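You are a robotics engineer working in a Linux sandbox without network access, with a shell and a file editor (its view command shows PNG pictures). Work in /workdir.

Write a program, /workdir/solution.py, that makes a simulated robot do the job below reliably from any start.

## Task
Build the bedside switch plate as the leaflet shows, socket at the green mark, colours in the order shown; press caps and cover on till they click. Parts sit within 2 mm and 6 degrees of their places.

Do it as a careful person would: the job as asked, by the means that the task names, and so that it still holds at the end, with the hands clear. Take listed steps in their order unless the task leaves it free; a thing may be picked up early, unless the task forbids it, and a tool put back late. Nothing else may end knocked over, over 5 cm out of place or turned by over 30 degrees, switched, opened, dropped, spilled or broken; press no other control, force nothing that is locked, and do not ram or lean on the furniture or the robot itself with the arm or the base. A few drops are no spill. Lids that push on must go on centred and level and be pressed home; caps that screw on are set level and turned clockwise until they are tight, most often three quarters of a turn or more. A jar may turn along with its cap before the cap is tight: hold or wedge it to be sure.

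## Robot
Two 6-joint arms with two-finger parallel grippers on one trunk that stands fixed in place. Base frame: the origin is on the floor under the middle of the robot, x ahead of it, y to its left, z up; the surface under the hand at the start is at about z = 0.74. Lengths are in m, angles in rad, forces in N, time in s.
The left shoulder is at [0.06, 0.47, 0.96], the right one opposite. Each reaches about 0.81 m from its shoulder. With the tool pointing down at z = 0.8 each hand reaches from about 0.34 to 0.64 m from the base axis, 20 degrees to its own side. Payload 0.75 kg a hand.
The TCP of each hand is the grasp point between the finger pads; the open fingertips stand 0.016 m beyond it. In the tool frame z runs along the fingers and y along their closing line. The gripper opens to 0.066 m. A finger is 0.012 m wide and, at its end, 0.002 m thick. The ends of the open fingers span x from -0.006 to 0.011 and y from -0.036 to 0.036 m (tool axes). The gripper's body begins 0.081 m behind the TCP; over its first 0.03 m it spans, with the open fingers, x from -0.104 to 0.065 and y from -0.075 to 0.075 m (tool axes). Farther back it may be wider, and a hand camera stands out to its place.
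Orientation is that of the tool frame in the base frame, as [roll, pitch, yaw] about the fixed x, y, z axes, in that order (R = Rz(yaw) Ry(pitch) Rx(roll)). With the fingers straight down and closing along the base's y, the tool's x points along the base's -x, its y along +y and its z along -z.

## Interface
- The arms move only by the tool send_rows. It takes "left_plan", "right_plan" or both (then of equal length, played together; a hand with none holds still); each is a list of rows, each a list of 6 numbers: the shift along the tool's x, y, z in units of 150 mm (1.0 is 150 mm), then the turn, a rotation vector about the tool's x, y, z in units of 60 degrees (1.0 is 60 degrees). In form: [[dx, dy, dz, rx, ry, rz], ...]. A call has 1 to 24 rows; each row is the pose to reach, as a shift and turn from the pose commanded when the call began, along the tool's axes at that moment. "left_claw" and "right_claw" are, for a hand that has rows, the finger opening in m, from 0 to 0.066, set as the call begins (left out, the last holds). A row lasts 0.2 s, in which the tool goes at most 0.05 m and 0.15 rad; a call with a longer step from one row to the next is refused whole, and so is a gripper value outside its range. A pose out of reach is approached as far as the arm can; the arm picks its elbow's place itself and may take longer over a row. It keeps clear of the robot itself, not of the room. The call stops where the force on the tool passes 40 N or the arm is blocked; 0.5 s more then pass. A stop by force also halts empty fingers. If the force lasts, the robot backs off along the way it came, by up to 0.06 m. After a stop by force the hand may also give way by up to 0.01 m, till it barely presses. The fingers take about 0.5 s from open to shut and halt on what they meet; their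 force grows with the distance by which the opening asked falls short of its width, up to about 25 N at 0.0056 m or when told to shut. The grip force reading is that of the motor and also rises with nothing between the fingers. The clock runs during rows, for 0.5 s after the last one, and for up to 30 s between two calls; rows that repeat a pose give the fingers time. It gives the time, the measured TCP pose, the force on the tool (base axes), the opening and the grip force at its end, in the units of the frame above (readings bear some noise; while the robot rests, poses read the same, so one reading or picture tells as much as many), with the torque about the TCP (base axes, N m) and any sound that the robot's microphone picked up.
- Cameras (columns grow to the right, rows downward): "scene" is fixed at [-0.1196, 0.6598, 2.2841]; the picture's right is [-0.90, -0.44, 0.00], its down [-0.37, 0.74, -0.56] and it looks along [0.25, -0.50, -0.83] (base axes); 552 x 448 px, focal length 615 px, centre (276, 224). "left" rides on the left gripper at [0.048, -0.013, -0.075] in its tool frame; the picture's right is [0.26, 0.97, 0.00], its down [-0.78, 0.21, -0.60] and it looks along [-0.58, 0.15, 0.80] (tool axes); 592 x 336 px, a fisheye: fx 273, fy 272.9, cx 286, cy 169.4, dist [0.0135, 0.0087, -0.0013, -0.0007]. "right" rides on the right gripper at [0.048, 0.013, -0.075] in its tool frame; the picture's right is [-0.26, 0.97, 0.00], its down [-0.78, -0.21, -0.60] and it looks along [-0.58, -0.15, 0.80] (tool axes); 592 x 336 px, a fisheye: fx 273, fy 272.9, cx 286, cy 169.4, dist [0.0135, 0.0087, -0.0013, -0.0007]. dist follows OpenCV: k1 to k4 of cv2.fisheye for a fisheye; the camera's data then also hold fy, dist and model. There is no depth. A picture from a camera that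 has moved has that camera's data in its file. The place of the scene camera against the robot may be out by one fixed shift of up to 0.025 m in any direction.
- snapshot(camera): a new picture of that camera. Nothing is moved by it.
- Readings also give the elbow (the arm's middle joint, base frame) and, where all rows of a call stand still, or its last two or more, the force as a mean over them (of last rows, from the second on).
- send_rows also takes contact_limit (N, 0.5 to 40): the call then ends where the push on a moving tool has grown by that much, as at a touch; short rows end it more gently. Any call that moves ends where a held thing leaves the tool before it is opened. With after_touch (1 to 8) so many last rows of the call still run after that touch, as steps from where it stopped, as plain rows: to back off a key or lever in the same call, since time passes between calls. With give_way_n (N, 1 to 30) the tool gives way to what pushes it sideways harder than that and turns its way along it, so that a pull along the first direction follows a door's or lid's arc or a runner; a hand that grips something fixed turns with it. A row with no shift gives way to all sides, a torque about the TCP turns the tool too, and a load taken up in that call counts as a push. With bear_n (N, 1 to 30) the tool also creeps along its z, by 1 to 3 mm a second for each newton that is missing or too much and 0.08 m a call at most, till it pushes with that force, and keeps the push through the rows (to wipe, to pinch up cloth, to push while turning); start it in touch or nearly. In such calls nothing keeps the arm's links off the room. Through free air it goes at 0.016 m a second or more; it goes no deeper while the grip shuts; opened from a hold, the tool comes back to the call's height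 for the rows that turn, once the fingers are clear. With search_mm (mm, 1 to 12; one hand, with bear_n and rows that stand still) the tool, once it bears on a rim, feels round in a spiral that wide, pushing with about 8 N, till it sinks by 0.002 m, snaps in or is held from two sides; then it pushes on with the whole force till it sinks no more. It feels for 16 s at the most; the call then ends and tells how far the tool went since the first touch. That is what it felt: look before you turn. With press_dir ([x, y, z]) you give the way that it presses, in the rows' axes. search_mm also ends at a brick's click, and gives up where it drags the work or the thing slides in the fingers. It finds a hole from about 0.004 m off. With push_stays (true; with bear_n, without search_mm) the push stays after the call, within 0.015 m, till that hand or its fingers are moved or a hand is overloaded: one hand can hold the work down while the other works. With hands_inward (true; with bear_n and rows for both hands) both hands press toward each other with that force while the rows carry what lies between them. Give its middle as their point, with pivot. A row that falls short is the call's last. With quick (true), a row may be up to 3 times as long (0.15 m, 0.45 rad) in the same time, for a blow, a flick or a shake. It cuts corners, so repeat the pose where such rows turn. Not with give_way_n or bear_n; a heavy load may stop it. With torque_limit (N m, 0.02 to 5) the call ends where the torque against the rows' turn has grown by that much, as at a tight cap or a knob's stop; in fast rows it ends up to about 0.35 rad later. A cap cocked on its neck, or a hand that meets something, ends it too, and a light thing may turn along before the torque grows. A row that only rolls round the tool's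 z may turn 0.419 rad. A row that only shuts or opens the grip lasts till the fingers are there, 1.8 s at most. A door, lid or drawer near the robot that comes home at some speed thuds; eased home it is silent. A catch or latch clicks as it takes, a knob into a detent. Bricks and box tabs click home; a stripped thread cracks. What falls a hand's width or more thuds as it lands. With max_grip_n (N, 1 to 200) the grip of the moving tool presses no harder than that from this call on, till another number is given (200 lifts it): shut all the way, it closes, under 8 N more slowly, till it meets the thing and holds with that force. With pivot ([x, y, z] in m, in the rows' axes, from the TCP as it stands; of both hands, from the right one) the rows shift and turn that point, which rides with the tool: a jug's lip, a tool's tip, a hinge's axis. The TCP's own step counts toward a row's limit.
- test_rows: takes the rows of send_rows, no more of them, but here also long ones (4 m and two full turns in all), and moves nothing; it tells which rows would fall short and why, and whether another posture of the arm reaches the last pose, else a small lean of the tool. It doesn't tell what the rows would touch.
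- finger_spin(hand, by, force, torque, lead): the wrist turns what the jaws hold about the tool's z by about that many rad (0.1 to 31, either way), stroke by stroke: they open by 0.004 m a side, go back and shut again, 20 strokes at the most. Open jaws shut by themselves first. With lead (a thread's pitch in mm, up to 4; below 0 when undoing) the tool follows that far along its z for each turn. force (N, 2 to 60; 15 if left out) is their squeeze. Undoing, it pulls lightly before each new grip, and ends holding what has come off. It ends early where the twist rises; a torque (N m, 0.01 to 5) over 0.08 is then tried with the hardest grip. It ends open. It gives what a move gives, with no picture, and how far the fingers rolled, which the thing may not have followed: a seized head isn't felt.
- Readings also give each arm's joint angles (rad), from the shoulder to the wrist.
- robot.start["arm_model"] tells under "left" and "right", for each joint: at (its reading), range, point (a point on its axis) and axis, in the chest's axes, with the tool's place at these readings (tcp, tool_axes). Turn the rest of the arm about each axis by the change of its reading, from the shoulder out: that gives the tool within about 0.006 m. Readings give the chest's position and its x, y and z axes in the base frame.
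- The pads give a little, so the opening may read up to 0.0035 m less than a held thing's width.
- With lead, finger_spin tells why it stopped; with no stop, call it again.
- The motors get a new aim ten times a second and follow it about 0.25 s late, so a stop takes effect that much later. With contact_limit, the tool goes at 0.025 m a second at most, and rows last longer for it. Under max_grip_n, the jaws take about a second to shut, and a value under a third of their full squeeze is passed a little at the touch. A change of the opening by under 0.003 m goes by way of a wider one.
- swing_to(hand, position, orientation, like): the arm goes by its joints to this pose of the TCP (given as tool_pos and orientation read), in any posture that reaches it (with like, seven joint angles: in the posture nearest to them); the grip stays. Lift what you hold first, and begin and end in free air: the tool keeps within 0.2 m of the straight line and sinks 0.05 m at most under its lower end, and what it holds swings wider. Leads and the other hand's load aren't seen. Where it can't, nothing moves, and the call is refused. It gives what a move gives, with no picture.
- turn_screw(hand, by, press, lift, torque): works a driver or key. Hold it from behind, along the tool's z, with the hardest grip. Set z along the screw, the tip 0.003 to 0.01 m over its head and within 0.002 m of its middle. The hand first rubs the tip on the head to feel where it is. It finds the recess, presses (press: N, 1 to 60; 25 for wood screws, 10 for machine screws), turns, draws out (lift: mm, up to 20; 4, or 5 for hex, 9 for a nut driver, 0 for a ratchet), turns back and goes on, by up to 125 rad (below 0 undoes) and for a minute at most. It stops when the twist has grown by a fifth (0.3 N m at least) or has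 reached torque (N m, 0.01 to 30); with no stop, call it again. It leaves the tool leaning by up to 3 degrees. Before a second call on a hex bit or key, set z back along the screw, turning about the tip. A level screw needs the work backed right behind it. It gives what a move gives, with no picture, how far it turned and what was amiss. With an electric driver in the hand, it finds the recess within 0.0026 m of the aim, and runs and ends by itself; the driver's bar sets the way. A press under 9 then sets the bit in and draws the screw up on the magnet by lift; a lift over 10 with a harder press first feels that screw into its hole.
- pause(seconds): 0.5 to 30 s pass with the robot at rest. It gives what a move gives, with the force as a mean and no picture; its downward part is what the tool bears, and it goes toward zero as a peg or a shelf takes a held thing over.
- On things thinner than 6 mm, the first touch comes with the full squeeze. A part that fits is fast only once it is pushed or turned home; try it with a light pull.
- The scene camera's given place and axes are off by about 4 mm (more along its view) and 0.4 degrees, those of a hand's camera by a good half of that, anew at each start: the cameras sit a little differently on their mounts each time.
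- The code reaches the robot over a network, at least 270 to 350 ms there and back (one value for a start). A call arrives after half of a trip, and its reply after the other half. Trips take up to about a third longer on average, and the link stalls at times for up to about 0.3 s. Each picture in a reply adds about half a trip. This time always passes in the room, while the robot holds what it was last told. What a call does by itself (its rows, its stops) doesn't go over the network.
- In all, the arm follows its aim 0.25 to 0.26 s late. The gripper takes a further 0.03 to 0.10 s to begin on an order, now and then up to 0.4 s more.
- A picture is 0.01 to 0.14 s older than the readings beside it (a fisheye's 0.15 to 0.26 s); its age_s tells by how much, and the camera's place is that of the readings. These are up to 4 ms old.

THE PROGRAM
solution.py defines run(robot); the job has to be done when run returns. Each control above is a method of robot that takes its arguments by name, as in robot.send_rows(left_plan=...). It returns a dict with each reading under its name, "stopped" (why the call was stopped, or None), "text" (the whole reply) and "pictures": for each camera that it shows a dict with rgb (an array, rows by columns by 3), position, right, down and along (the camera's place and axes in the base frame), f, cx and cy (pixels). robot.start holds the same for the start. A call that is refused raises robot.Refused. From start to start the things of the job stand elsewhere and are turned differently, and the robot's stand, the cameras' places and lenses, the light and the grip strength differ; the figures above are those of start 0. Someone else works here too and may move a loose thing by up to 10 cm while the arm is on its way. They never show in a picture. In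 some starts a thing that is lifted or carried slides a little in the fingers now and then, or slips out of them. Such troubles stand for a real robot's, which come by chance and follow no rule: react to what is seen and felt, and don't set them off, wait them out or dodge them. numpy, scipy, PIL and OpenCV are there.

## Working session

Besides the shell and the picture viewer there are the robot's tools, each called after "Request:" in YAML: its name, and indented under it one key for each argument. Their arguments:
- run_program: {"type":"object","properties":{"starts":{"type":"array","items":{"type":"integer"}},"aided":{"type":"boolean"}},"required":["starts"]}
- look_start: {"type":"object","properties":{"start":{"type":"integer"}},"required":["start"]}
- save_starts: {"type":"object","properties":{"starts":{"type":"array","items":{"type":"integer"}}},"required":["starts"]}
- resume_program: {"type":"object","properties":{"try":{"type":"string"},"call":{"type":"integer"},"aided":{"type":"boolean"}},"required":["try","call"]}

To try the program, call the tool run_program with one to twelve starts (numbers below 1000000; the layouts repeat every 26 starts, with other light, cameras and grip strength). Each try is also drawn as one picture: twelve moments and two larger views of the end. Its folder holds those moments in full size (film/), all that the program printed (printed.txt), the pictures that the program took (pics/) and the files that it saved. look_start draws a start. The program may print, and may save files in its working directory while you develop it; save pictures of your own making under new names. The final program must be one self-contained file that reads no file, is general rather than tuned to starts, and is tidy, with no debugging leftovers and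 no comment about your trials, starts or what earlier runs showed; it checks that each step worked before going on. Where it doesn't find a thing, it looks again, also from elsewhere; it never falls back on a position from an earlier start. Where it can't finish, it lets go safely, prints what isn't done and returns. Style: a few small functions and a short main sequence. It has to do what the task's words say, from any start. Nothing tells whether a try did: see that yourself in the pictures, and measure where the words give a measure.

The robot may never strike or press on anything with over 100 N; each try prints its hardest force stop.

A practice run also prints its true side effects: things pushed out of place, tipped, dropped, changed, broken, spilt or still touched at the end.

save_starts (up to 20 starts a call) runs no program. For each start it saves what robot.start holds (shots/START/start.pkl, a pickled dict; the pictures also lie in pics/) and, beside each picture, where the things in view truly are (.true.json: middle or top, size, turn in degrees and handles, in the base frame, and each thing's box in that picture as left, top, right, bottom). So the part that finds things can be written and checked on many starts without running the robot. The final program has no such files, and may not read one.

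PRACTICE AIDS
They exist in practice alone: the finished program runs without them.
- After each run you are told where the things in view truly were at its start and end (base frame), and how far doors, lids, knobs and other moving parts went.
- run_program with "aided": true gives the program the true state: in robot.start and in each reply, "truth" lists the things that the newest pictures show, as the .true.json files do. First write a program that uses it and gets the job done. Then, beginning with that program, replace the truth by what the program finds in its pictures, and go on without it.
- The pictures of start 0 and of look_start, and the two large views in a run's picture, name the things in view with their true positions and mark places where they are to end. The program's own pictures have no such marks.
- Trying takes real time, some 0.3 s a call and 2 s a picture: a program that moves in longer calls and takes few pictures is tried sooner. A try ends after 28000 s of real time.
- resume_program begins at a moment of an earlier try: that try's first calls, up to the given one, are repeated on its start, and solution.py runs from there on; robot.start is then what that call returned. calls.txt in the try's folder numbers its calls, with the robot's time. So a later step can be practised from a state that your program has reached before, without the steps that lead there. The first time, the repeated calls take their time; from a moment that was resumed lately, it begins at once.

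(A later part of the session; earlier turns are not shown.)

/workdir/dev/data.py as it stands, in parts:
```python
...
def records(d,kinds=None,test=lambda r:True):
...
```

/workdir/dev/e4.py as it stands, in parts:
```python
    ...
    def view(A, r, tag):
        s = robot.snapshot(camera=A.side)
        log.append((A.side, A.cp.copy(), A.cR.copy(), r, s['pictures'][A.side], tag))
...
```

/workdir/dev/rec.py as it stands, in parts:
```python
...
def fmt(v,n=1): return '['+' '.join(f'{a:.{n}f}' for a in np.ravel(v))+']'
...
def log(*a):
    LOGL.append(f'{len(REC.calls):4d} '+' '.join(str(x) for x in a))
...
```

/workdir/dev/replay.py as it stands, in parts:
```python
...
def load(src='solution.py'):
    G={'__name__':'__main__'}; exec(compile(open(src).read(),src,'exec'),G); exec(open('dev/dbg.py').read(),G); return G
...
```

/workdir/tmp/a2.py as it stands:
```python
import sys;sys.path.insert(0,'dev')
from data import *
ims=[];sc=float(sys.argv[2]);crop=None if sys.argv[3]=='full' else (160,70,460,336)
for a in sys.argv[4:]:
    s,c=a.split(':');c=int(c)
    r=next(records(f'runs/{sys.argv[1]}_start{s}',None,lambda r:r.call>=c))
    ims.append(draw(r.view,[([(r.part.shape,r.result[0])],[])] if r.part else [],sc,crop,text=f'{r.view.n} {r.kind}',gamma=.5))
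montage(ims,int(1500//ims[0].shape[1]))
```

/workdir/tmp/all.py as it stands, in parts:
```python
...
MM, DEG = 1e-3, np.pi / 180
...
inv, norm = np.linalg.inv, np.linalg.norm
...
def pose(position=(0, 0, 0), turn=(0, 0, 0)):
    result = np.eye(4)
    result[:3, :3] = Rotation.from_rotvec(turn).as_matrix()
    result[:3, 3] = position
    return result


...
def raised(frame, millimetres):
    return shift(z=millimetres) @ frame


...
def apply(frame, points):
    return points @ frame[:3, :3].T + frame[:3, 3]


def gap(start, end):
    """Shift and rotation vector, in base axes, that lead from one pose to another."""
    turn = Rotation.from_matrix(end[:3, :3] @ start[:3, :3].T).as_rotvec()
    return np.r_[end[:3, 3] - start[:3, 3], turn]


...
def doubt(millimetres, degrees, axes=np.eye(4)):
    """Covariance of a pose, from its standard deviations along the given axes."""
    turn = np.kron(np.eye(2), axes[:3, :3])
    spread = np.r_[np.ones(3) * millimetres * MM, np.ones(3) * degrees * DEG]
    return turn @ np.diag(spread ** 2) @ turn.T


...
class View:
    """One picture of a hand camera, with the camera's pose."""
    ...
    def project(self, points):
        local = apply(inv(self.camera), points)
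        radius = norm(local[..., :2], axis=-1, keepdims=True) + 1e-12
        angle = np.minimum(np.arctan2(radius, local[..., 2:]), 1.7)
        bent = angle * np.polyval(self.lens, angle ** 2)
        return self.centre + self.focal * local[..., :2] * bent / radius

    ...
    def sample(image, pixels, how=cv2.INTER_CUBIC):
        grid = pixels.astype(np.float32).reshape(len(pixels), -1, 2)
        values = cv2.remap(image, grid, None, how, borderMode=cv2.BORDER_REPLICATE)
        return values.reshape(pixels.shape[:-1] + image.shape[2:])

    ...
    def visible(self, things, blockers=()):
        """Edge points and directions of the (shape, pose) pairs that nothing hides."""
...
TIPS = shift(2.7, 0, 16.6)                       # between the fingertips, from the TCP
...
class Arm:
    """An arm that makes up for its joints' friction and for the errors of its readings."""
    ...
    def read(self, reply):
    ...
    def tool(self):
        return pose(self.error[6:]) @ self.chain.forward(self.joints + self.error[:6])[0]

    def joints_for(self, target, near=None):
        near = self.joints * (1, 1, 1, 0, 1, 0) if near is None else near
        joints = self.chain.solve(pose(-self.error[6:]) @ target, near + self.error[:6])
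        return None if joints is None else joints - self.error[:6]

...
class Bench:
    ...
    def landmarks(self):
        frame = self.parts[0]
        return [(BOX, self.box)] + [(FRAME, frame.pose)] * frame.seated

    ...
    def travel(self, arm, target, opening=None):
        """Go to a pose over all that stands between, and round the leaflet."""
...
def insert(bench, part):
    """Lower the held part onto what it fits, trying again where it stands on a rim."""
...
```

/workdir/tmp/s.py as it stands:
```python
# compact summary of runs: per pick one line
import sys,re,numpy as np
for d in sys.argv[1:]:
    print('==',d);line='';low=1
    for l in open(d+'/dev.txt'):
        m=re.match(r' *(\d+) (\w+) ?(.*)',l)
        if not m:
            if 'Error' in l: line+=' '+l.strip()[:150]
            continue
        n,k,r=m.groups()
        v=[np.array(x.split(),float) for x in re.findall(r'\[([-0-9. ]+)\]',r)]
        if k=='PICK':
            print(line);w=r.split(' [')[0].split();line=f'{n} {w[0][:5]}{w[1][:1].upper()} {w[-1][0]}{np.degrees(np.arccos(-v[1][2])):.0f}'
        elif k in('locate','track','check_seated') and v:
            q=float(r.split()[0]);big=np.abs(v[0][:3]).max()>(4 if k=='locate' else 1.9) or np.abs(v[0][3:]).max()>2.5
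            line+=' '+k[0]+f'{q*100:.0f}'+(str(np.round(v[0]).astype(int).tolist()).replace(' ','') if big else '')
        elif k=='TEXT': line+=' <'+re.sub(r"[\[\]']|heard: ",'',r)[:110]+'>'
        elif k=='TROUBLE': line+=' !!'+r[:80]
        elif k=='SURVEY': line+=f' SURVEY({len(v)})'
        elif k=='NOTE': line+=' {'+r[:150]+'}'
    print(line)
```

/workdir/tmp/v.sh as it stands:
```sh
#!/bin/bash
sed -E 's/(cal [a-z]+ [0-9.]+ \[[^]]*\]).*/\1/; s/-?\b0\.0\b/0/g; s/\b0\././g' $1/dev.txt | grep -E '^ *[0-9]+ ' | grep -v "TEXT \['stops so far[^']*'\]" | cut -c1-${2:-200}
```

View /workdir/tmp/a.png

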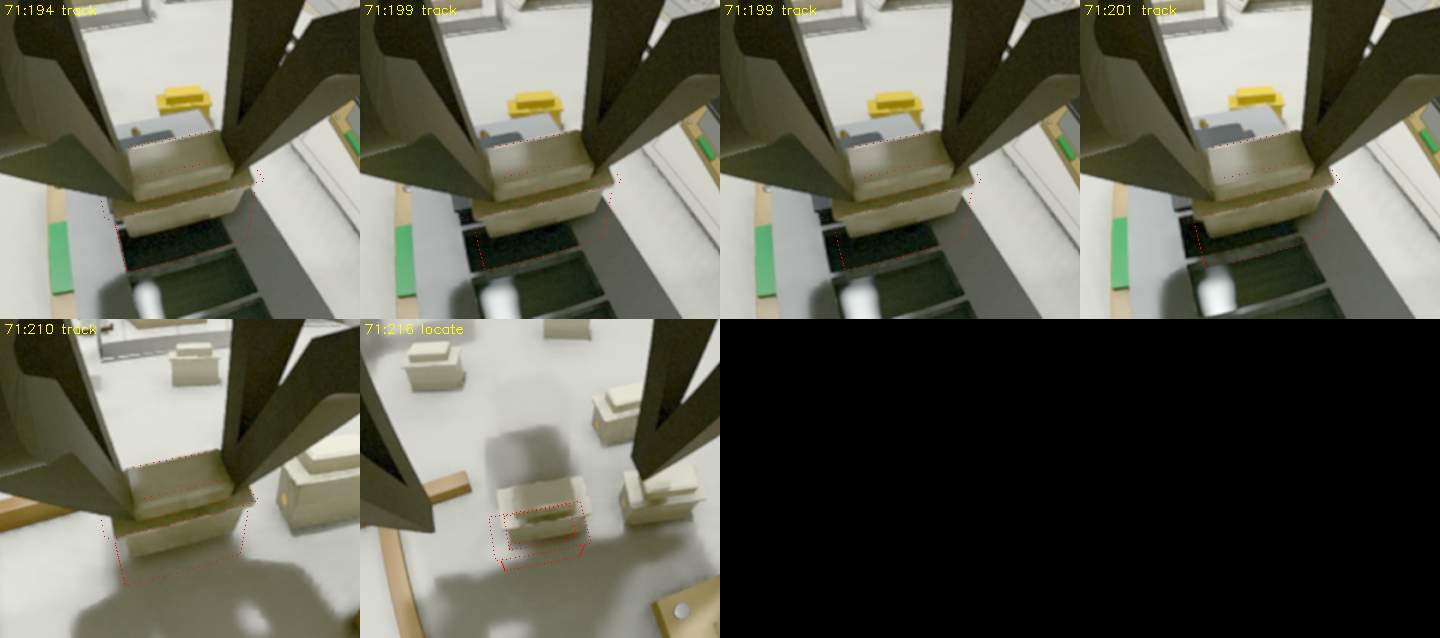

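```bash
cd /workdir && cat tmp/a3.py | head -30; tmp/v.sh runs/015_start71 150 | grep -v ' cal ' | awk '$1>=176 && $1<=189' | head -30; python3 - <<'E'
import sys;sys.path.insert(0,'dev')
from data import *
for r in records('runs/015_start71',('track',),lambda r:180<r.call<212):
    print(r.call,'truth centre in tool',fmt(apply(inv(r.tool),apply(r.truth,np.array([0,0,.0171])))*1e3),'est',fmt(apply(inv(r.tool),apply(r.result[0],np.array([0,0,.0171])))*1e3),'tilt in hand',fmt(gap(pose(turn=(np.pi,0,0)),inv(r.tool)@r.result[0])[3:]/DEG),'tool lean',fmt(r.tool[:2,2]/DEG))
E
python3 tmp/a2.py 015 1.2 crop 71:185 71:187 71:189 71:191
```

```text
import sys;sys.path.insert(0,'dev')
from data import *
# error (in box axes) of tracked poses over the box
out={}
for d in runs(sys.argv[1]):
    row={}
    for r in records(d,['track'],lambda r:r.side=='right' and norm(gap(r.box@r.part.seat,r.prior)[:2])<.01):
        if r.truth is None: continue
        c=pose((0,0,r.part.shape.height/2));e=gap(inv(r.box)@r.truth@c,inv(r.box)@r.result[0]@c)*U
        row.setdefault(r.part.name,[]).append(e)
    print(d[-7:],' '.join(k[:2]+k.split()[1][0]+'%d'%len(a)+fmt(np.mean(a,0)[:2]*10,0)+'%.0f'%(10*norm(np.std(a,0)[:2])) for k,a in row.items()))
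 176 track .70 [6.4 -.8 4.0 -1.5 -6.3 .8]
 177 move r [481.3 -146.3 832.2] miss [.9 -4.0 7.7 -.2 -.4 .3] F [8 1 6] o28.8
 178 move r [481.1 -147.7 850.7] miss [.5 .4 1.2 -.3 -.1 -.1] F [1 -0 -8] o28.8
 179 track .68 [-5.4 -.2 -2.2 -.3 5.2 .6]
 180 move r [481.1 -149.1 845.3] miss [0 -.9 0 -.2 0 .2] F [-15 -10 1] o28.8
 181 track .73 [1.6 .4 .3 0 -2.3 -.1]
 182 move r [480.7 -149.3 834.4] miss [.6 -1.5 5.3 .2 .1 .3] F [6 0 18] o28.8
 183 move r [481.9 -148.3 852.9] miss [.2 -.4 .2 -.1 0 .1] F [-0 -1 -9] o28.8
 184 track .67 [-2.3 -1.3 -.5 -.8 3.2 .4]
 185 move r [482.5 -148.0 845.6] miss [-.4 0 -1.2 0 .2 -.1] F [-15 -10 0] o28.8
 186 track .68 [3.5 -.8 .7 -.3 -4.9 0]
 187 move r [483.0 -148.2 834.4] miss [1.4 -2.0 5.6 -.1 -.4 .4] F [13 8 1] o28.8
 188 move r [481.3 -148.1 852.9] miss [-.5 -.6 -1.3 0 -.1 0] F [-1 -1 -8] o28.8
 189 track .64 [-2.8 .7 -.1 .4 3.7 .2]
181 truth centre in tool [1.3 -1.1 26.2] est [4.7 0.2 26.5] tilt in hand [-1.9 15.2 -1.2] tool lean [0.8 12.7]
184 truth centre in tool [0.5 -0.6 26.1] est [3.6 1.3 27.3] tilt in hand [-2.8 12.0 -1.5] tool lean [0.8 15.0]
186 truth centre in tool [1.0 -0.2 25.6] est [5.5 1.9 26.2] tilt in hand [-3.0 16.8 -1.6] tool lean [1.7 12.0]
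189 truth centre in tool [0.7 -0.4 25.5] est [3.9 1.4 26.9] tilt in hand [-2.7 13.1 -1.7] tool lean [1.9 16.7]
191 truth centre in tool [1.2 -0.2 26.5] est [7.4 1.5 22.5] tilt in hand [-3.7 19.8 -2.3] tool lean [1.8 13.5]
194 truth centre in tool [0.8 -0.8 25.7] est [10.1 2.5 17.6] tilt in hand [-4.6 24.1 -2.8] tool lean [2.5 19.2]
196 truth centre in tool [1.0 -0.4 25.9] est [9.2 3.3 19.3] tilt in hand [-4.7 21.4 -2.5] tool lean [3.3 22.9]
199 truth centre in tool [0.5 -0.4 26.1] est [9.3 3.2 18.8] tilt in hand [-4.7 23.1 -2.7] tool lean [4.0 20.6]
201 truth centre in tool [1.8 -0.4 26.1] est [9.4 3.0 19.9] tilt in hand [-4.6 22.2 -2.6] tool lean [3.8 21.6]
210 truth centre in tool [3.0 0.4 25.8] est [8.3 3.2 21.6] tilt in hand [-4.5 20.8 -2.9] tool lean [2.5 24.0]
```

View /workdir/tmp/a.png

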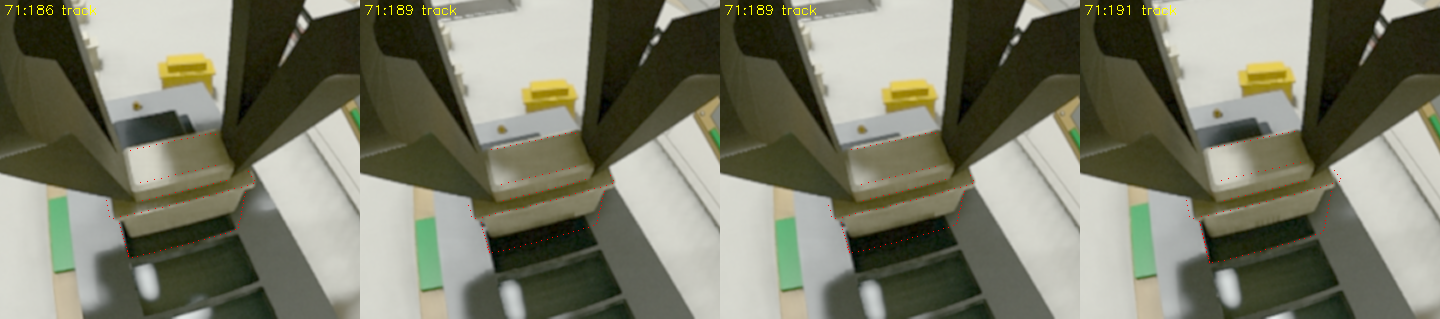

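```bash
cd /workdir && tmp/v.sh runs/015_start71 150 | grep -v ' cal ' | awk '$1>=158 && $1<=177' | head -30; python3 tmp/a2.py 015 1.6 crop 71:165 71:168 71:170 71:173 71:175 71:178
```

```text
 158 move r [481.9 -148.4 853.9] miss [.1 -.6 .9 -.1 -.3 -.1] F [2 0 -8] o28.8
 159 track .69 [0 .3 .2 .1 -.2 -.1]
 160 move r [481.8 -148.6 845.7] miss [.2 -1.0 1.1 -.1 -.2 -.1] F [4 3 4] o28.8
 161 track .71 [5.0 0 3.9 -.3 -3.0 .2]
 162 move r [481.4 -145.8 831.4] miss [1.9 -3.8 8.9 0 0 -.1] F [0 -4 20] o28.8
 163 move r [481.0 -145.8 849.9] miss [1.6 -2.2 -1.9 -.1 .1 0] F [1 -2 -9] o28.8
 164 track .64 [-3.4 -.3 -2.6 -.1 1.9 0]
 165 move r [481.4 -147.8 844.6] miss [0 -1.0 -.1 .2 0 -.1] F [-10 -9 2] o28.8
 166 track .71 [2.8 .3 .8 .1 -4.4 .1]
 167 move r [481.2 -148.3 833.3] miss [1.6 -2.5 6.8 .1 -.3 .3] F [9 3 4] o28.8
 168 move r [482.1 -148.5 851.8] miss [-.2 1.7 1.4 .3 -.3 .4] F [-1 -1 -9] o28.8
 169 track .74 [-7.5 -.4 -1.7 -.2 9.9 0]
 170 move r [482.3 -148.2 846.5] miss [-1.6 .9 0 0 .1 -.4] F [-16 -11 0] o28.8
 171 track .64 [2.2 .2 0 .1 -3.6 -.1]
 172 move r [482.3 -149.0 835.9] miss [.5 1.0 5.0 .2 -.1 .1] F [13 10 0] o28.8
 173 move r [481.6 -148.0 854.4] miss [.7 .5 2.0 0 -.3 .2] F [0 -1 -9] o28.8
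 174 track .66 [-.8 0 0 -.1 .8 0]
 175 move r [481.6 -148.1 846.5] miss [.5 .7 -.6 .1 0 .2] F [3 2 4] o28.8
 176 track .70 [6.4 -.8 4.0 -1.5 -6.3 .8]
 177 move r [481.3 -146.3 832.2] miss [.9 -4.0 7.7 -.2 -.4 .3] F [8 1 6] o28.8
```

View /workdir/tmp/a.png

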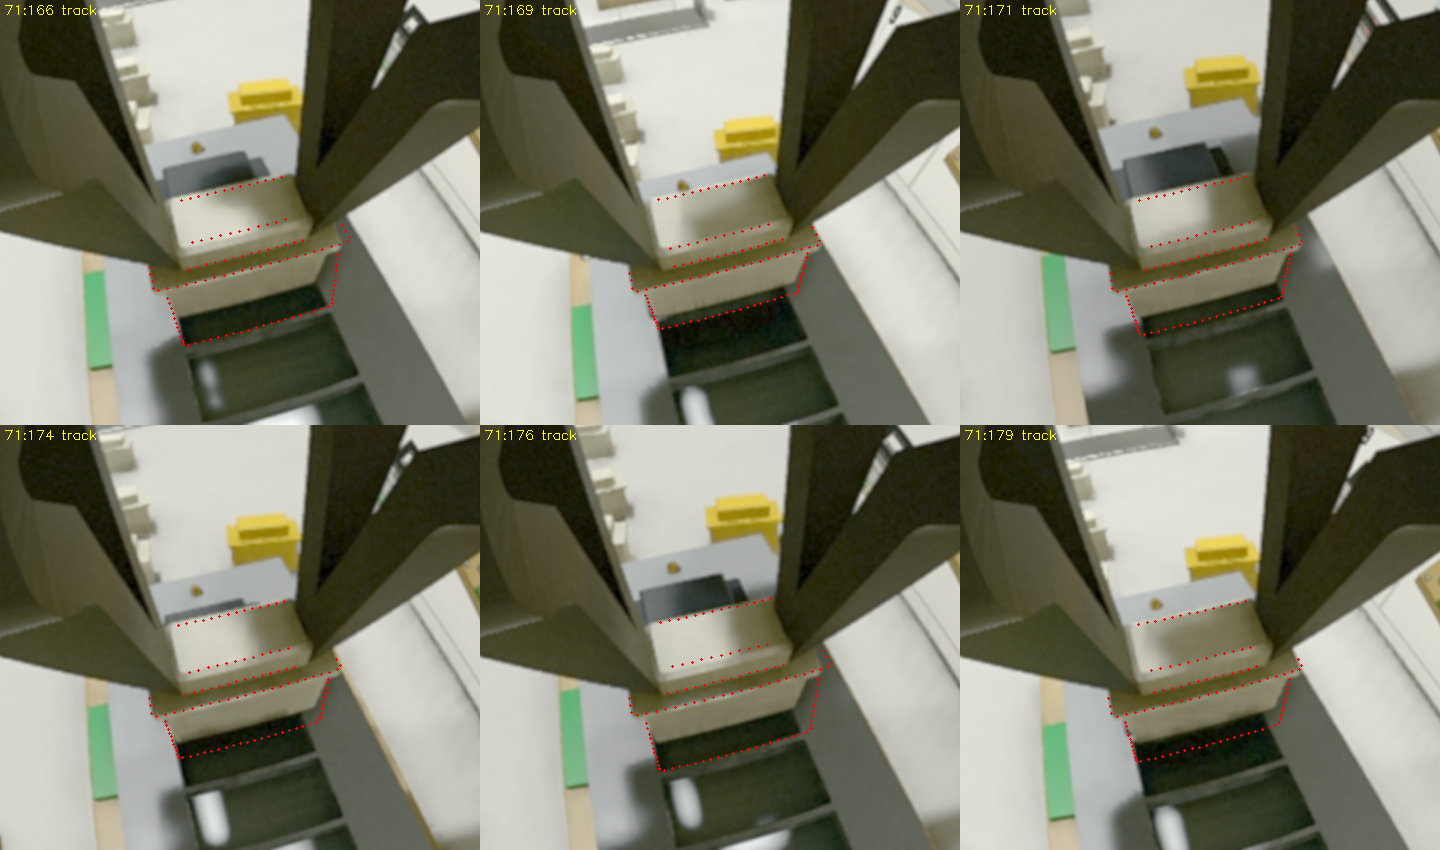

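```bash
cd /workdir && cat > tmp/t1.py <<'E'
import sys;sys.path.insert(0,'dev')
from data import *
def fit(r,held,sp,starts=80):
    f,m=r.view.fit(r.part.shape,r.tool@held,doubt(*sp,r.tool),centre=(r.tool@TIPS)[:3,3],starts=starts);return inv(r.tool)@f,m
NARROW=((.25,.2,.4),(.2,.4,.2));STEADY=((0.7,0.3,1.5),(0.4,1.5,0.4));WIDE=((2,0.5,3),(1,5,1))
def err(r,h):
    c=np.array([0,0,r.part.shape.height/2]);return (apply(h,c)-apply(inv(r.tool)@r.truth,c))*1e3 if r.truth is not None else np.zeros(3)
for d in sys.argv[1:]:
    seqs=[];last=None
    for r in records(d,('track','locate')):
        if r.kind=='track':
            if last!='track': seqs.append([])
            seqs[-1].append(r)
        last=r.kind
    n=t=0;out=''
    for s in seqs:
        held=inv(s[0].tool)@s[0].prior
        for i,r in enumerate(s):
            stay=fit(r,held,NARROW);mv=max((fit(r,held,x) for x in (STEADY,WIDE)),key=lambda f:f[1]);n+=1
            held=stay[0]
            if mv[1]>stay[1]+.03:
                q=s[i+1] if i+1<len(s) else s[i-1];t+=1
                a,b=fit(q,stay[0],NARROW),fit(q,mv[0],NARROW);ok=mv[1]+b[1]>stay[1]+a[1]+.04
                if ok: held=mv[0]
                dd=norm(gap(stay[0],mv[0])[:3])*1e3
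                if dd>2: out+=f'\n  {r.call} {r.part.name[:9]} #{i}/{len(s)} d{dd:.1f} stay {stay[1]:.2f} {a[1]:.2f} {fmt(err(r,stay[0]))} mv {mv[1]:.2f} {b[1]:.2f} {fmt(err(r,mv[0]))} {"ADOPT" if ok else ""}'
    print(d[-11:],n,t,out)
E
ls -d runs/014_start3[6-9] runs/014_start4[0-3] runs/015_start{71,57,64,67} | xargs -P2 -n1 python3 tmp/t1.py | head -120
```

```text
014_start36 72 20 
  84 socket mo #0/2 d2.2 stay 0.31 0.51 [2.0 1.4 -0.1] mv 0.61 0.54 [0.2 1.2 0.0] ADOPT
  100 socket mo #1/4 d4.6 stay 0.61 0.72 [0.9 0.5 -0.2] mv 0.68 0.51 [2.9 0.2 0.2] 
  228 switch mo #0/4 d2.8 stay 0.45 0.36 [3.1 0.5 0.2] mv 0.75 0.75 [-0.0 0.6 0.4] ADOPT
014_start37 82 28 
  90 socket mo #0/2 d2.5 stay 0.42 0.43 [0.6 -1.5 0.2] mv 0.50 0.58 [-0.6 -1.9 2.1] ADOPT
  92 socket mo #1/2 d2.2 stay 0.58 0.50 [-0.8 -0.0 0.8] mv 0.71 0.68 [0.1 -1.0 -0.8] ADOPT
  179 switch mo #2/4 d6.2 stay 0.77 0.72 [0.1 -0.4 -0.0] mv 0.81 0.72 [2.4 -0.5 1.7] ADOPT
  195 switch mo #0/4 d2.1 stay 0.61 0.64 [-1.1 0.8 -0.5] mv 0.67 0.70 [-2.1 0.2 1.4] ADOPT
  267 switch mo #1/4 d5.4 stay 0.63 0.70 [0.9 -0.6 -0.8] mv 0.80 0.78 [2.4 -0.5 2.0] ADOPT
014_start38 100 29 
  84 socket mo #0/2 d2.1 stay 0.34 0.38 [2.6 -1.1 -1.6] mv 0.60 0.61 [1.0 0.0 -0.4] ADOPT
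  159 switch mo #0/6 d2.1 stay 0.64 0.67 [-0.7 -0.4 2.1] mv 0.80 0.68 [-0.6 -0.4 0.4] ADOPT
  168 switch mo #4/6 d5.4 stay 0.77 0.78 [-0.5 0.6 1.3] mv 0.82 0.74 [1.6 0.3 2.5] 
  247 switch mo #5/8 d3.9 stay 0.76 0.74 [0.1 0.5 0.2] mv 0.79 0.66 [1.9 0.2 -3.5] 
014_start39 92 32 
  163 switch mo #0/4 d3.3 stay 0.40 0.37 [2.7 0.8 -2.3] mv 0.70 0.71 [-0.4 0.9 -1.9] ADOPT
  184 switch mo #0/2 d2.1 stay 0.55 0.55 [-2.0 1.3 -1.1] mv 0.65 0.67 [-2.8 0.9 0.9] ADOPT
  308 lamp modu #1/4 d6.2 stay 0.74 0.70 [1.0 0.5 0.2] mv 0.77 0.67 [3.4 0.1 1.8] 
  438 black roc #0/8 d2.5 stay 0.26 0.34 [3.0 0.1 0.6] mv 0.76 0.78 [0.7 -0.5 0.2] ADOPT
014_start41 32 9 
014_start40 92 26 
  121 switch mo #1/2 d2.3 stay 0.48 0.73 [-1.0 1.3 -0.6] mv 0.68 0.49 [0.6 0.1 -1.4] 
  135 switch mo #1/4 d5.8 stay 0.69 0.75 [0.8 0.0 -0.0] mv 0.81 0.63 [2.7 -0.3 2.1] 
  153 switch mo #0/6 d3.0 stay 0.45 0.50 [0.9 1.6 -3.2] mv 0.71 0.79 [-1.1 1.7 -1.3] ADOPT
  179 switch mo #0/2 d4.6 stay 0.62 0.61 [0.6 0.3 0.0] mv 0.74 0.64 [-1.1 0.6 4.4] ADOPT
  269 switch mo #2/4 d5.0 stay 0.73 0.77 [-0.7 1.1 2.1] mv 0.82 0.63 [1.0 0.9 3.0] 
  424 black roc #1/8 d2.8 stay 0.67 0.77 [-4.0 0.7 0.8] mv 0.72 0.51 [-3.0 0.5 -1.8] 
014_start42 110 46 
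  118 switch mo #0/4 d3.6 stay 0.46 0.40 [3.0 -0.1 -1.2] mv 0.68 0.71 [-0.2 0.2 -1.4] ADOPT
  124 switch mo #3/4 d7.6 stay 0.69 0.69 [0.5 -0.7 -0.1] mv 0.73 0.58 [4.1 -1.4 -4.0] 
  138 switch mo #0/4 d3.1 stay 0.47 0.63 [1.4 0.6 -1.2] mv 0.73 0.68 [-0.1 0.8 1.9] ADOPT
  175 switch mo #1/6 d7.3 stay 0.63 0.68 [0.7 0.7 -0.4] mv 0.75 0.56 [3.6 0.3 0.8] 
  184 switch mo #5/6 d2.4 stay 0.65 0.72 [0.0 0.9 -0.2] mv 0.71 0.60 [0.9 1.4 -2.4] 
  256 switch mo #2/8 d5.9 stay 0.71 0.66 [0.2 1.4 1.3] mv 0.77 0.60 [2.3 1.1 2.3] 
  299 lamp modu #1/4 d5.5 stay 0.64 0.71 [0.1 0.9 0.1] mv 0.77 0.60 [1.6 0.8 2.9] 
  303 lamp modu #3/4 d5.3 stay 0.69 0.74 [-0.4 0.2 0.6] mv 0.74 0.62 [1.2 0.1 2.2] 
  321 socket fa #2/4 d2.7 stay 0.50 0.62 [-0.1 -1.2 0.7] mv 0.59 0.54 [0.6 -1.4 -1.9] 
  364 red rocke #0/14 d2.6 stay 0.44 0.50 [-0.1 0.0 3.1] mv 0.55 0.47 [1.1 -0.1 0.6] ADOPT
  480 blue rock #0/4 d2.7 stay 0.53 0.73 [-0.4 -0.5 -1.7] mv 0.81 0.41 [1.0 -0.7 -3.9] 
  545 cover pla #1/4 d2.6 stay 0.76 0.73 [-0.2 0.5 -0.5] mv 0.80 0.75 [-2.8 0.4 -0.1] ADOPT
014_start43 102 48 
  164 switch mo #1/8 d6.2 stay 0.72 0.75 [0.4 0.6 -0.4] mv 0.79 0.77 [3.3 0.1 -2.5] ADOPT
  168 switch mo #3/8 d6.1 stay 0.64 0.63 [3.8 -0.1 -2.2] mv 0.82 0.74 [1.1 0.3 -0.9] ADOPT
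  171 switch mo #4/8 d2.5 stay 0.74 0.78 [1.3 1.5 -0.6] mv 0.79 0.74 [0.6 1.4 1.8] 
  207 switch mo #0/4 d2.1 stay 0.49 0.68 [0.2 -0.3 -0.7] mv 0.70 0.75 [-1.4 0.1 0.5] ADOPT
  213 switch mo #3/4 d6.0 stay 0.71 0.77 [0.3 1.2 0.8] mv 0.76 0.76 [3.2 0.8 -0.8] 
  246 switch mo #2/4 d5.7 stay 0.73 0.75 [-0.1 0.4 0.2] mv 0.81 0.65 [2.1 0.5 1.5] 
  277 switch mo #0/12 d4.5 stay 0.44 0.44 [1.7 -0.5 0.6] mv 0.73 0.70 [-2.6 -0.7 2.4] ADOPT
  279 switch mo #1/12 d2.5 stay 0.70 0.72 [-1.6 -0.3 3.3] mv 0.78 0.76 [-0.7 0.6 1.1] ADOPT
  281 switch mo #2/12 d6.1 stay 0.76 0.70 [-0.4 0.9 1.0] mv 0.81 0.73 [2.4 0.6 0.2] ADOPT
  288 switch mo #5/12 d5.1 stay 0.63 0.74 [2.8 2.1 0.3] mv 0.68 0.56 [5.2 2.0 -2.5] 
  296 switch mo #8/12 d5.3 stay 0.58 0.59 [2.2 1.9 1.1] mv 0.77 0.71 [0.3 1.6 0.5] ADOPT
  374 lamp modu #2/6 d6.5 stay 0.73 0.74 [0.1 1.3 0.9] mv 0.80 0.63 [3.0 1.5 1.2] 
015_start57 92 21 
015_start64 85 26 
  89 socket mo #0/2 d3.2 stay 0.41 0.41 [4.3 0.6 -1.1] mv 0.59 0.61 [1.0 0.5 -0.4] ADOPT
  344 switch mo #1/4 d4.6 stay 0.58 0.65 [0.6 -0.6 -1.0] mv 0.75 0.68 [2.6 -1.3 -1.1] ADOPT
  346 switch mo #2/4 d3.2 stay 0.68 0.64 [2.2 -1.4 -1.1] mv 0.76 0.72 [1.9 -1.4 2.2] ADOPT
  348 switch mo #3/4 d2.7 stay 0.72 0.76 [1.1 -1.8 1.7] mv 0.75 0.73 [1.9 -1.9 -1.0] 
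  383 lamp modu #2/4 d6.3 stay 0.73 0.72 [-1.1 -0.7 0.0] mv 0.76 0.65 [1.9 -1.4 -1.8] 
015_start67 80 27 
  217 switch mo #2/4 d6.2 stay 0.77 0.76 [0.1 -0.5 -0.0] mv 0.82 0.76 [2.6 -0.3 1.1] ADOPT
  491 lamp modu #1/4 d5.8 stay 0.76 0.74 [-1.1 -0.4 0.8] mv 0.81 0.69 [1.2 -0.8 1.9] 
  668 cover pla #1/4 d2.7 stay 0.37 0.42 [1.5 1.1 0.2] mv 0.81 0.82 [-0.5 1.6 0.5] ADOPT
015_start71 47 17 
  152 switch mo #1/23 d6.7 stay 0.74 0.75 [3.2 0.8 -0.4] mv 0.80 0.73 [6.4 0.1 -2.7] 
  156 switch mo #3/23 d3.6 stay 0.73 0.76 [-0.1 1.1 0.1] mv 0.76 0.79 [1.4 0.8 -3.3] ADOPT
  169 switch mo #8/23 d3.6 stay 0.69 0.78 [2.1 0.7 -2.4] mv 0.74 0.74 [0.9 0.9 1.1] 
  174 switch mo #10/23 d2.6 stay 0.74 0.74 [1.5 1.0 -2.8] mv 0.77 0.76 [0.6 1.5 -0.4] ADOPT
  191 switch mo #17/23 d3.0 stay 0.76 0.74 [0.4 0.5 -0.1] mv 0.79 0.70 [1.4 0.2 -2.9] 
  298 switch mo #0/2 d2.3 stay 0.33 0.54 [0.8 -1.1 -0.1] mv 0.81 0.76 [0.2 0.1 -2.3] ADOPT
  324 switch mo #1/4 d6.1 stay 0.77 0.76 [0.7 0.9 0.7] mv 0.82 0.63 [3.6 0.6 -1.0] 
```

```bash
cd /workdir && cat > tmp/t2.py <<'E'
import sys;sys.path.insert(0,'dev')
from data import *
def purity(view,shape,frame):
    pts,_=view.visible([(shape,frame)])
    if len(pts)<20: return 0
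    px=view.project(pts);inw=px.mean(0)-px
    shade=np.log(view.sample(view.image,px+3*inw/norm(inw,axis=1,keepdims=True)).sum(1).clip(0)+30)
    return np.mean(np.abs(shade-np.median(shade))<.7)
def fit(r,held,sp,starts=80):
    f,m=r.view.fit(r.part.shape,r.tool@held,doubt(*sp,r.tool),centre=(r.tool@TIPS)[:3,3],starts=starts);return inv(r.tool)@f,m,purity(r.view,r.part.shape,f)
NARROW=((.25,.2,.4),(.2,.4,.2));STEADY=((0.7,0.3,1.5),(0.4,1.5,0.4));WIDE=((2,0.5,3),(1,5,1))
def err(r,h):
    c=np.array([0,0,r.part.shape.height/2]);return (apply(h,c)-apply(inv(r.tool)@r.truth,c))*1e3 if r.truth is not None else np.zeros(3)
oe=View.edges_across
def ea(s,pixels,alongs,normals,reach):
    o,w=oe(s,pixels,alongs,normals,reach)
    if getattr(s,'known',None) is not None:
        w=w*s.sample(s.known,pixels[:,None]+o[...,None]*normals[:,None],cv2.INTER_NEAREST)
    return o,w
View.edges_across=ea
def explain(r,held):
    v=r.view;v.known=np.ones_like(v.free)
    p,t=v.visible(r.bench.landmarks(),[(r.part.shape,r.tool@held)])
    if len(p): cv2.polylines(v.known,np.stack([v.project(p+s*t*1.5e-3) for s in(-1,1)],1).round().astype(np.int32),False,0,3)
for d in sys.argv[1:]:
    seqs=[];last=None
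    for r in records(d,('track','locate')):
        if r.kind=='track':
            if last!='track': seqs.append([])
            seqs[-1].append(r)
        last=r.kind
    out=''
    for s in seqs:
        held=inv(s[0].tool)@s[0].prior
        for i,r in enumerate(s):
            stay=fit(r,held,NARROW);mv=max((fit(r,held,x) for x in (STEADY,WIDE)),key=lambda f:f[1])
            dd=norm(gap(stay[0],mv[0])[:3])*1e3
            if mv[1]>stay[1]+.03 and dd>2.4 and i:
                explain(r,held);a,b=fit(r,stay[0],NARROW),fit(r,mv[0],NARROW)
                out+=f'\n {r.call} {r.part.name[:8]} d{dd:.1f} stay {stay[1]:.2f} m{a[1]:.2f} p{stay[2]:.2f} {fmt(err(r,stay[0]),0)} mv {mv[1]:.2f} m{b[1]:.2f} p{mv[2]:.2f} {fmt(err(r,mv[0]),0)}'.replace('0.','.')
            held=mv[0] if mv[1]-(.035 if i else .015)*dd>stay[1] else stay[0]
    print(d[-11:],out)
E
ls -d runs/014_start{37,40,42,43} runs/015_start{71,64,67} | xargs -P2 -n1 python3 tmp/t2.py | head -70
```

```text
014_start37 
 179 switch m d6.1 stay .77 m.76 p.93 [0 -0 0] mv .82 m.64 p.88 [2 -0 2]
 181 switch m d5.4 stay .72 m.72 p.93 [0 -0 1] mv .76 m.69 p.90 [2 -0 1]
 267 switch m d5.5 stay .59 m.66 p.95 [1 -1 -1] mv .80 m.64 p.92 [2 -1 2]
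014_start40 
 135 switch m d5.9 stay .66 m.67 p.91 [1 0 -0] mv .81 m.67 p.87 [3 -0 2]
 269 switch m d5.1 stay .73 m.74 p.85 [-1 1 2] mv .82 m.68 p.99 [1 1 3]
 424 black ro d2.8 stay .67 m.68 p.93 [-4 1 1] mv .72 m.72 p.84 [-3 0 -2]
014_start42 
 124 switch m d7.6 stay .69 m.69 p.87 [1 -1 -0] mv .73 m.71 p.74 [4 -1 -4]
 175 switch m d7.3 stay .63 m.63 p.89 [1 1 -0] mv .75 m.62 p.82 [4 0 1]
 256 switch m d5.9 stay .71 m.72 p.89 [-0 1 2] mv .77 m.64 p.96 [2 1 2]
 299 lamp mod d5.4 stay .66 m.69 p.99 [0 1 0] mv .76 m.59 p.83 [2 1 3]
 321 socket f d2.8 stay .53 m.54 p.92 [-0 -1 1] mv .59 m.59 p.78 [1 -1 -2]
 482 blue roc d2.8 stay .41 m.48 p.98 [3 0 -4] mv .78 m.79 p.98 [2 0 -1]
014_start43 
 164 switch m d6.2 stay .72 m.75 p.91 [0 1 -0] mv .79 m.65 p.81 [3 0 -3]
 166 switch m d5.3 stay .75 m.76 p.93 [1 1 -0] mv .81 m.67 p.88 [2 0 2]
 171 switch m d2.5 stay .74 m.75 p.90 [1 1 -1] mv .79 m.79 p.89 [1 1 2]
 178 switch m d4.6 stay .70 m.71 p.93 [1 1 -1] mv .74 m.58 p.79 [1 1 2]
 213 switch m d6.1 stay .72 m.73 p.94 [0 1 1] mv .76 m.70 p.93 [3 1 -1]
 246 switch m d5.7 stay .73 m.73 p.92 [-0 0 0] mv .81 m.66 p.91 [2 1 2]
 279 switch m d2.5 stay .70 m.68 p.90 [-2 -0 3] mv .78 m.77 p.91 [-1 1 1]
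 281 switch m d7.2 stay .72 m.71 p.89 [-1 0 3] mv .81 m.75 p.94 [2 1 0]
 283 switch m d6.9 stay .71 m.71 p.89 [-2 0 4] mv .75 m.61 p.90 [2 0 1]
 286 switch m d3.0 stay .67 m.67 p.92 [-1 0 4] mv .78 m.76 p.88 [0 1 1]
 288 switch m d3.2 stay .65 m.65 p.93 [-1 0 4] mv .80 m.74 p.86 [0 1 1]
 293 switch m d5.1 stay .72 m.72 p.94 [-0 1 -1] mv .79 m.76 p.93 [2 1 1]
 374 lamp mod d6.5 stay .73 m.74 p1.00 [0 1 1] mv .80 m.63 p.92 [3 2 1]
015_start64 
 273 switch m d2.9 stay .71 m.73 p.90 [-1 -0 0] mv .75 m.75 p.90 [-2 -1 3]
 344 switch m d4.6 stay .58 m.67 p.92 [1 -1 -1] mv .75 m.60 p.85 [3 -1 -1]
 346 switch m d3.2 stay .68 m.69 p.83 [2 -1 -1] mv .76 m.75 p.93 [2 -1 2]
 383 lamp mod d6.3 stay .73 m.75 p1.00 [-1 -1 0] mv .76 m.62 p.88 [2 -1 -2]
015_start67 
 217 switch m d6.1 stay .77 m.78 p.89 [0 -1 0] mv .81 m.66 p.79 [3 -0 1]
 491 lamp mod d5.8 stay .76 m.77 p1.00 [-1 -0 1] mv .81 m.66 p.95 [1 -1 2]
 668 cover pl d3.1 stay .38 m.39 p.81 [3 1 -0] mv .79 m.79 p.90 [0 2 0]
015_start71 
 152 switch m d6.6 stay .73 m.75 p.90 [3 1 -1] mv .80 m.61 p.78 [6 0 -3]
 156 switch m d6.3 stay .73 m.74 p.93 [-0 1 0] mv .81 m.74 p.86 [2 1 1]
 159 switch m d3.4 stay .76 m.78 p.85 [0 1 1] mv .80 m.80 p.83 [2 1 -3]
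 171 switch m d2.9 stay .74 m.75 p.85 [0 1 -0] mv .78 m.79 p.82 [1 0 -3]
 324 switch m d6.1 stay .77 m.78 p.90 [1 1 1] mv .82 m.64 p.79 [4 1 -1]
```

```bash
cd /workdir && tmp/v.sh runs/015_start61 150 | grep -v ' cal ' | awk '$1>=122 && $1<=141' | head -24; python3 tmp/s.py runs/015_start61 | cut -c1-120| head -14; cat tmp/dry.py
```

```text
 122 move r [362.8 -19.3 836.0] miss [.6 -.2 -2.4 -.2 0 0] F [-15 -23 -0] o65.9
 123 locate .74 [.3 .6 1.1 -.1 .1 .5]
 124 move r [361.1 -26.6 802.9] miss [-.8 -.3 -1.8 -.1 .1 0] F [3 5 5] o47.7
 125 locate .70 [.2 -.1 .4 0 .1 .1]
 126 move r [359.8 -30.7 783.7] miss [.6 .3 1.1 .1 -.2 -.2] F [2 4 4] o47.7
 128 move r [360.7 -30.4 797.1] miss [-2.2 -2.4 -9.4 -.8 .6 0] F [-0 -0 -8] o28.9
 129 track .64 [-1.0 -.1 -.2 0 2.8 -.4]
 129 TROUBLE out of the right arm's reach
 133 NOTE recover
 134 move r [359.1 -32.9 823.8] miss [-1.0 -1.2 -9.7 -.6 .5 .2] F [1 2 -8] o28.9
 136 move r [360.3 -29.0 796.9] miss [-1.1 -.8 -3.5 -.1 .1 -.1] F [2 2 4] o28.9
 137 track .64 [-.1 .1 -.3 .2 .7 -.2]
 138 move r [360.5 -28.6 782.1] miss [.1 .8 3.9 .3 -.1 .1] F [-14 -21 8] o28.9
 139 move r [360.6 -27.8 786.0] miss [0 .2 .1 0 0 0] F [6 8 2] o28.9
 141 move r [361.9 -22.9 817.5] miss [-.2 -.3 -1.5 -.3 .3 .1] F [-15 -25 1] o37.7
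 141 PICK socket module right [358 -36 740 0 0 -107] z [.044 .140 -.989] 30.0
== runs/015_start61
 SURVEY(8) SURVEY(16)
59 gridF r0 l87 l88 t83 t84 t85 t86 c90
80 sockeM r50 l76 l70 t51[-2,0,-2,-4,-8,-1] t52
94 sockeM r0 l69[0,3,-1,0,0,-18] l68 !!the fingers did not close on it {recover}
103 sockeM r8 l74 l66 !!the fingers did not close on it {recover}
112 sockeM r8 l71 l66 !!the fingers did not close on it {recover}
121 sockeM r12 l74 l70 t64[-1,0,0,0,3,0] !!out of the right arm's reach {recover} t64
141 sockeM r9 l71 l65 !!the fingers did not close on it {recover}
150 sockeM r9 l70 l65 !!the fingers did not close on it {recover}
159 sockeM r9 l70 l68 !!the fingers did not close on it
# dry run with a kinematic stand-in and stubbed vision: finds crashes and reach problems
import sys;sys.path.insert(0,'dev')
from replay import *
import time
for s in sys.argv[1:]:
    G=load();globals().update({k:v for k,v in G.items() if k!='__name__'})
    R=Offline.__new__(Offline);R.start=pickle.load(open(f'shots/{s}/start.pkl','rb'));R.log=[];R.i=0;R.fake=True;R.last=dict(R.start,stopped=None,text='');R.pics=dict(R.start['pictures']);R.aim={}
    T={}
    for f in glob.glob(f'shots/{s}/pics/*.true.json'):
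        d=json.load(open(f));d=d if isinstance(d,list) else d.get('things',d)
        for t in d:
            if 'centre' in t: T[(t['name'],tuple(np.round(t['centre'],3)))]=t
    bx=[t['centre'][0]+.08 for t in T.values() if t['name']=='blue dispenser pump head'];box=pose((.535 if int(s) in (3,12) else .485,-.19,.74),(0,0,-np.pi/2))
    sh={0:(-15,144,-1),1:(56,114,-6),2:(-71,118,-1),3:(30,150,0),4:(46,107,8),5:(-113,139,1),6:(-17,106,-7),7:(22,146,3),8:(-31,107,2),9:(119,132,7),10:(70,105,-9),11:(25,116,-1),12:(-111,105,-1),13:(31,120,-2),14:(87,101,-7),15:(-39,130,-6),16:(73,113,-11),17:(85,130,7),18:(14,106,-4),19:(-14,131,-5)}[int(s)]
    G['find_sheet']=lambda *a:[(SHEET_WITH_MARGIN,box@shift(*sh[:2])@spin(sh[2]*DEG)@pose(turn=(62*DEG,0,0)))]
    G['sightings']=lambda v,p,*a,**k:[(.8,pose((*t['centre'][:2],.74+.012*p.plate),(0,0,t['yaw']*DEG))) for t in T.values() if p.name in t['name']]
    def fb(arm,st): arm.move(st[0],opening=66);return box,arm.look()
    G['find_box']=fb;G['likeness']=lambda *a:1
    View.align=lambda s,*a,**k:(np.zeros(6),.8,np.eye(6)*1e7);View.candidates=lambda *a,**k:[];View.mask_fingers=lambda *a:0
    CL=[];W=[0];op=G['pick']
    def pk(b,part,arm,hold,width): W[0]=width;return op(b,part,arm,hold,width)
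    G['pick']=pk
    def send(s,aims,opening=None):
        for a in aims:
            j=s.chain.solve(a,s.joints)
            if j is not None: CL.append((clearance(apply(s.chain.forward(j-s.lead.mean(0))[0],hand_points(s.opening*1e3)),[(SHEET,G['find_sheet']()[0][1])]),sum(p.seated for p in G['B'].parts)))
            if j is None: G['log']('NOTE aim unreachable',s.side,a[:3,3])
            else: s.joints=j
        s.joints=s.joints-s.lead.mean(0);s.aim=aims[-1];s.reply=dict(s.reply,text='heard: snap')
        s.clicked=True
        if opening is not None: s.opening=opening or (W[0]-1.2)*MM
    Arm.send=send;Arm.read=(lambda o:lambda s,r:None if getattr(s,'aim',None) is not None else o(s,r))(Arm.read)
    t0=time.time();G['run'](R);L=G['LOGL']
    print(s,'%ds'%(time.time()-t0),'cl%d@%d'%(min(CL)[0]*1e3,min(CL)[1]),sum(p.seated for p in G['B'].parts),' '.join(l.split(' [')[0].split()[-1][0]+'%d'%round(np.degrees(np.arccos(-float(l.split('] ')[-2].split()[-1])))) for l in L if ' PICK' in l),[l[5:] for l in L if 'TROUBLE' in l or 'NOTE a' in l][:4],flush=True)
    if 'Traceback' in L[-1]: print('\n'.join(l for l in L[-1].split('During')[0].split('\n') if '^' not in l)[-700:])
    if os.environ.get('V'):
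        i=[k for k,l in enumerate(L) if 'PICK '+os.environ['V'] in l][0]
        for l in [l for l in L[i:i+44] if ' cal ' not in l and 'locate' not in l and 'track' not in l]: print(l.split('miss')[0][4:])
        print(' '.join('%d'%(c*1e3) for c,n in CL if n==12)[:400])
```

```bash
cd /workdir && python3 - <<'E'
import sys;sys.path.insert(0,'dev')
from data import *
r=next(records('runs/015_start61',('track',),lambda r:r.call==129))
st,calls=pickle.load(open('runs/015_start61/log.pkl','rb'))
R=NS(start=st,Refused=Exception);a=Arm(R,'right');a.error=r.error;a.read(calls[127][2]);b=r.bench
a.load=r.part;a.held=inv(r.tool)@r.result[0]
t=raised(b.box@r.part.seat@inv(a.held),r.part.entry+24)
print(a.chain.limits.T,a.joints,a.joints_for(t),fmt(t[:3,3]*1e3))
def mv(*T,**k):
    for x in T: j=a.joints_for(x);print(fmt(x[:3,3]*1e3,0),j is not None and fmt(j,3))
a.move=mv;b.travel(a,t)
E
```

```text
[[-3.05 -1.82  0.03 -3.05 -1.83 -3.05]
 [ 3.05  1.22  3.11  3.05  2.2   3.05]] [ 0.99  1.03  0.82 -0.09  1.53 -0.26] None [480.0 -109.3 865.9]
[358 -33 844] [0.988 0.968 0.757 -0.089 1.656 -0.265]
[378 -47 848] [0.952 0.974 0.735 -0.110 1.676 -0.357]
[398 -60 851] [0.916 0.983 0.706 -0.132 1.695 -0.449]
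[417 -73 855] [0.880 0.996 0.671 -0.153 1.715 -0.540]
[437 -86 859] [0.844 1.012 0.628 -0.175 1.734 -0.632]
[456 -100 862] [0.809 1.032 0.576 -0.197 1.754 -0.723]
[476 -113 866] [0.775 1.057 0.516 -0.218 1.774 -0.815]
[480 -109 866] False
```

```bash
cd /workdir && python3 - <<'E'
import glob,re,numpy as np
for run in ('013','014','015'):
  out={}
  for f in glob.glob(f'runs/{run}_*/dev.txt'):
    L=[l for l in open(f) if ' cal ' not in l and 'TEXT' not in l]
    for i,l in enumerate(L):
        if ' PICK ' in l:
            w=float(l.split()[-1]);name=l.split()[3];k=(name if name in('module','frame','plate') else 'cap')+('B' if w==30 else '')
            yaw=np.radians(float(re.findall(r'\[([^]]*)\]',l)[0].split()[5]))
            loc=[j for j in range(i,min(i+9,len(L))) if ' locate ' in L[j]]
            if len(loc)>1 and ' move ' in L[loc[1]+1]:
                m=np.array(re.findall(r'miss \[([^]]*)\]',L[loc[1]+1])[0].split(),float)
                out.setdefault(k,[]).append((abs(-m[0]*np.sin(yaw)+m[1]*np.cos(yaw)),m[2]))
  print(run,{k:(len(v),np.percentile(np.array(v),[50,95,100],axis=0).T.round(1).tolist()) for k,v in out.items()})
E
```

```text
013 {'frame': (9, [[0.7, 1.7, 1.7], [0.1, 1.2, 1.6]]), 'module': (46, [[0.8, 1.5, 2.0], [-0.4, 1.0, 2.0]]), 'moduleB': (58, [[0.4, 1.3, 2.0], [0.5, 1.8, 3.5]]), 'cap': (51, [[0.7, 1.8, 2.2], [0.6, 4.7, 6.9]]), 'plate': (6, [[0.8, 2.4, 2.6], [1.0, 1.7, 1.8]])}
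014 {'frame': (10, [[0.5, 1.2, 1.3], [-0.6, 1.0, 1.1]]), 'module': (56, [[0.7, 2.3, 3.2], [0.0, 2.4, 8.8]]), 'moduleB': (67, [[0.5, 1.4, 2.8], [0.5, 2.5, 3.9]]), 'cap': (60, [[0.7, 2.5, 4.9], [0.6, 2.0, 10.7]]), 'plate': (8, [[0.8, 2.0, 2.2], [0.2, 1.8, 2.0]])}
015 {'frame': (12, [[0.6, 1.0, 1.0], [0.1, 1.1, 1.5]]), 'module': (34, [[0.6, 2.4, 2.5], [0.0, 1.5, 4.0]]), 'moduleB': (130, [[0.7, 1.5, 3.3], [-1.0, 1.1, 1.7]]), 'cap': (23, [[0.6, 2.4, 2.7], [0.0, 1.0, 3.2]]), 'plate': (7, [[1.3, 1.9, 2.0], [0.5, 3.7, 4.6]])}
```

```bash
cd /workdir && cat dev/ed.py; python3 tmp/s.py runs/013_* runs/012_* | grep -E 'sockeF|redR|blackR|whiteR|blueR|orangL|coverP' | grep -oE '^[0-9]+ [a-zA-Z]+|c[0-9]+(\[[^]]*\])?' | tr '\n' ' ' | sed -E 's/[0-9]+ ([a-z]{3})[a-zA-Z]+ /\n\1 /g' | sort | awk '{a[$1]=a[$1]" "$2" "$3} END{for(k in a)print k,a[k]}'
```

```text
import re
def sub(f,*pairs):
    f='/workdir/dev/'+f;s=open(f).read()
    for a,b in zip(pairs[::2],pairs[1::2]):
        assert s.count(a)==1,(f,a,s.count(a))
        s=s.replace(a,b)
    open(f,'w').write(s)
def func(f,name,new):
    f='/workdir/dev/'+f;s=open(f).read()
    i=re.search(r'^def %s\('%name,s,re.M).start();k=s.index('\n',i)+1;m=re.search(r'^\S',s[k:],re.M)
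    j=len(s) if m is None else k+m.start()
    open(f,'w').write(s[:i]+(new.strip('\n')+'\n\n\n' if new else '')+s[j:])
blu        c73  c75  c75  c76  c81  c84  c88 
   
red                          c54  c61  c61  c65 
soc      c67  c69  c71  c72  c73  c74  c79  c81 
bla  c49  c51  c52  c55  c56  c58  c59  c59  c63  c63  c65  c65[0,1,5,0,2,0]  c66  c68  c69  c70 
cov      c67  c69  c70  c71  c72 
whi  c79  c84  c87  c87  c87  c89  c89  c91 
ora                    c64  c68[0,0,0,0,3,1]  c73  c73 
```

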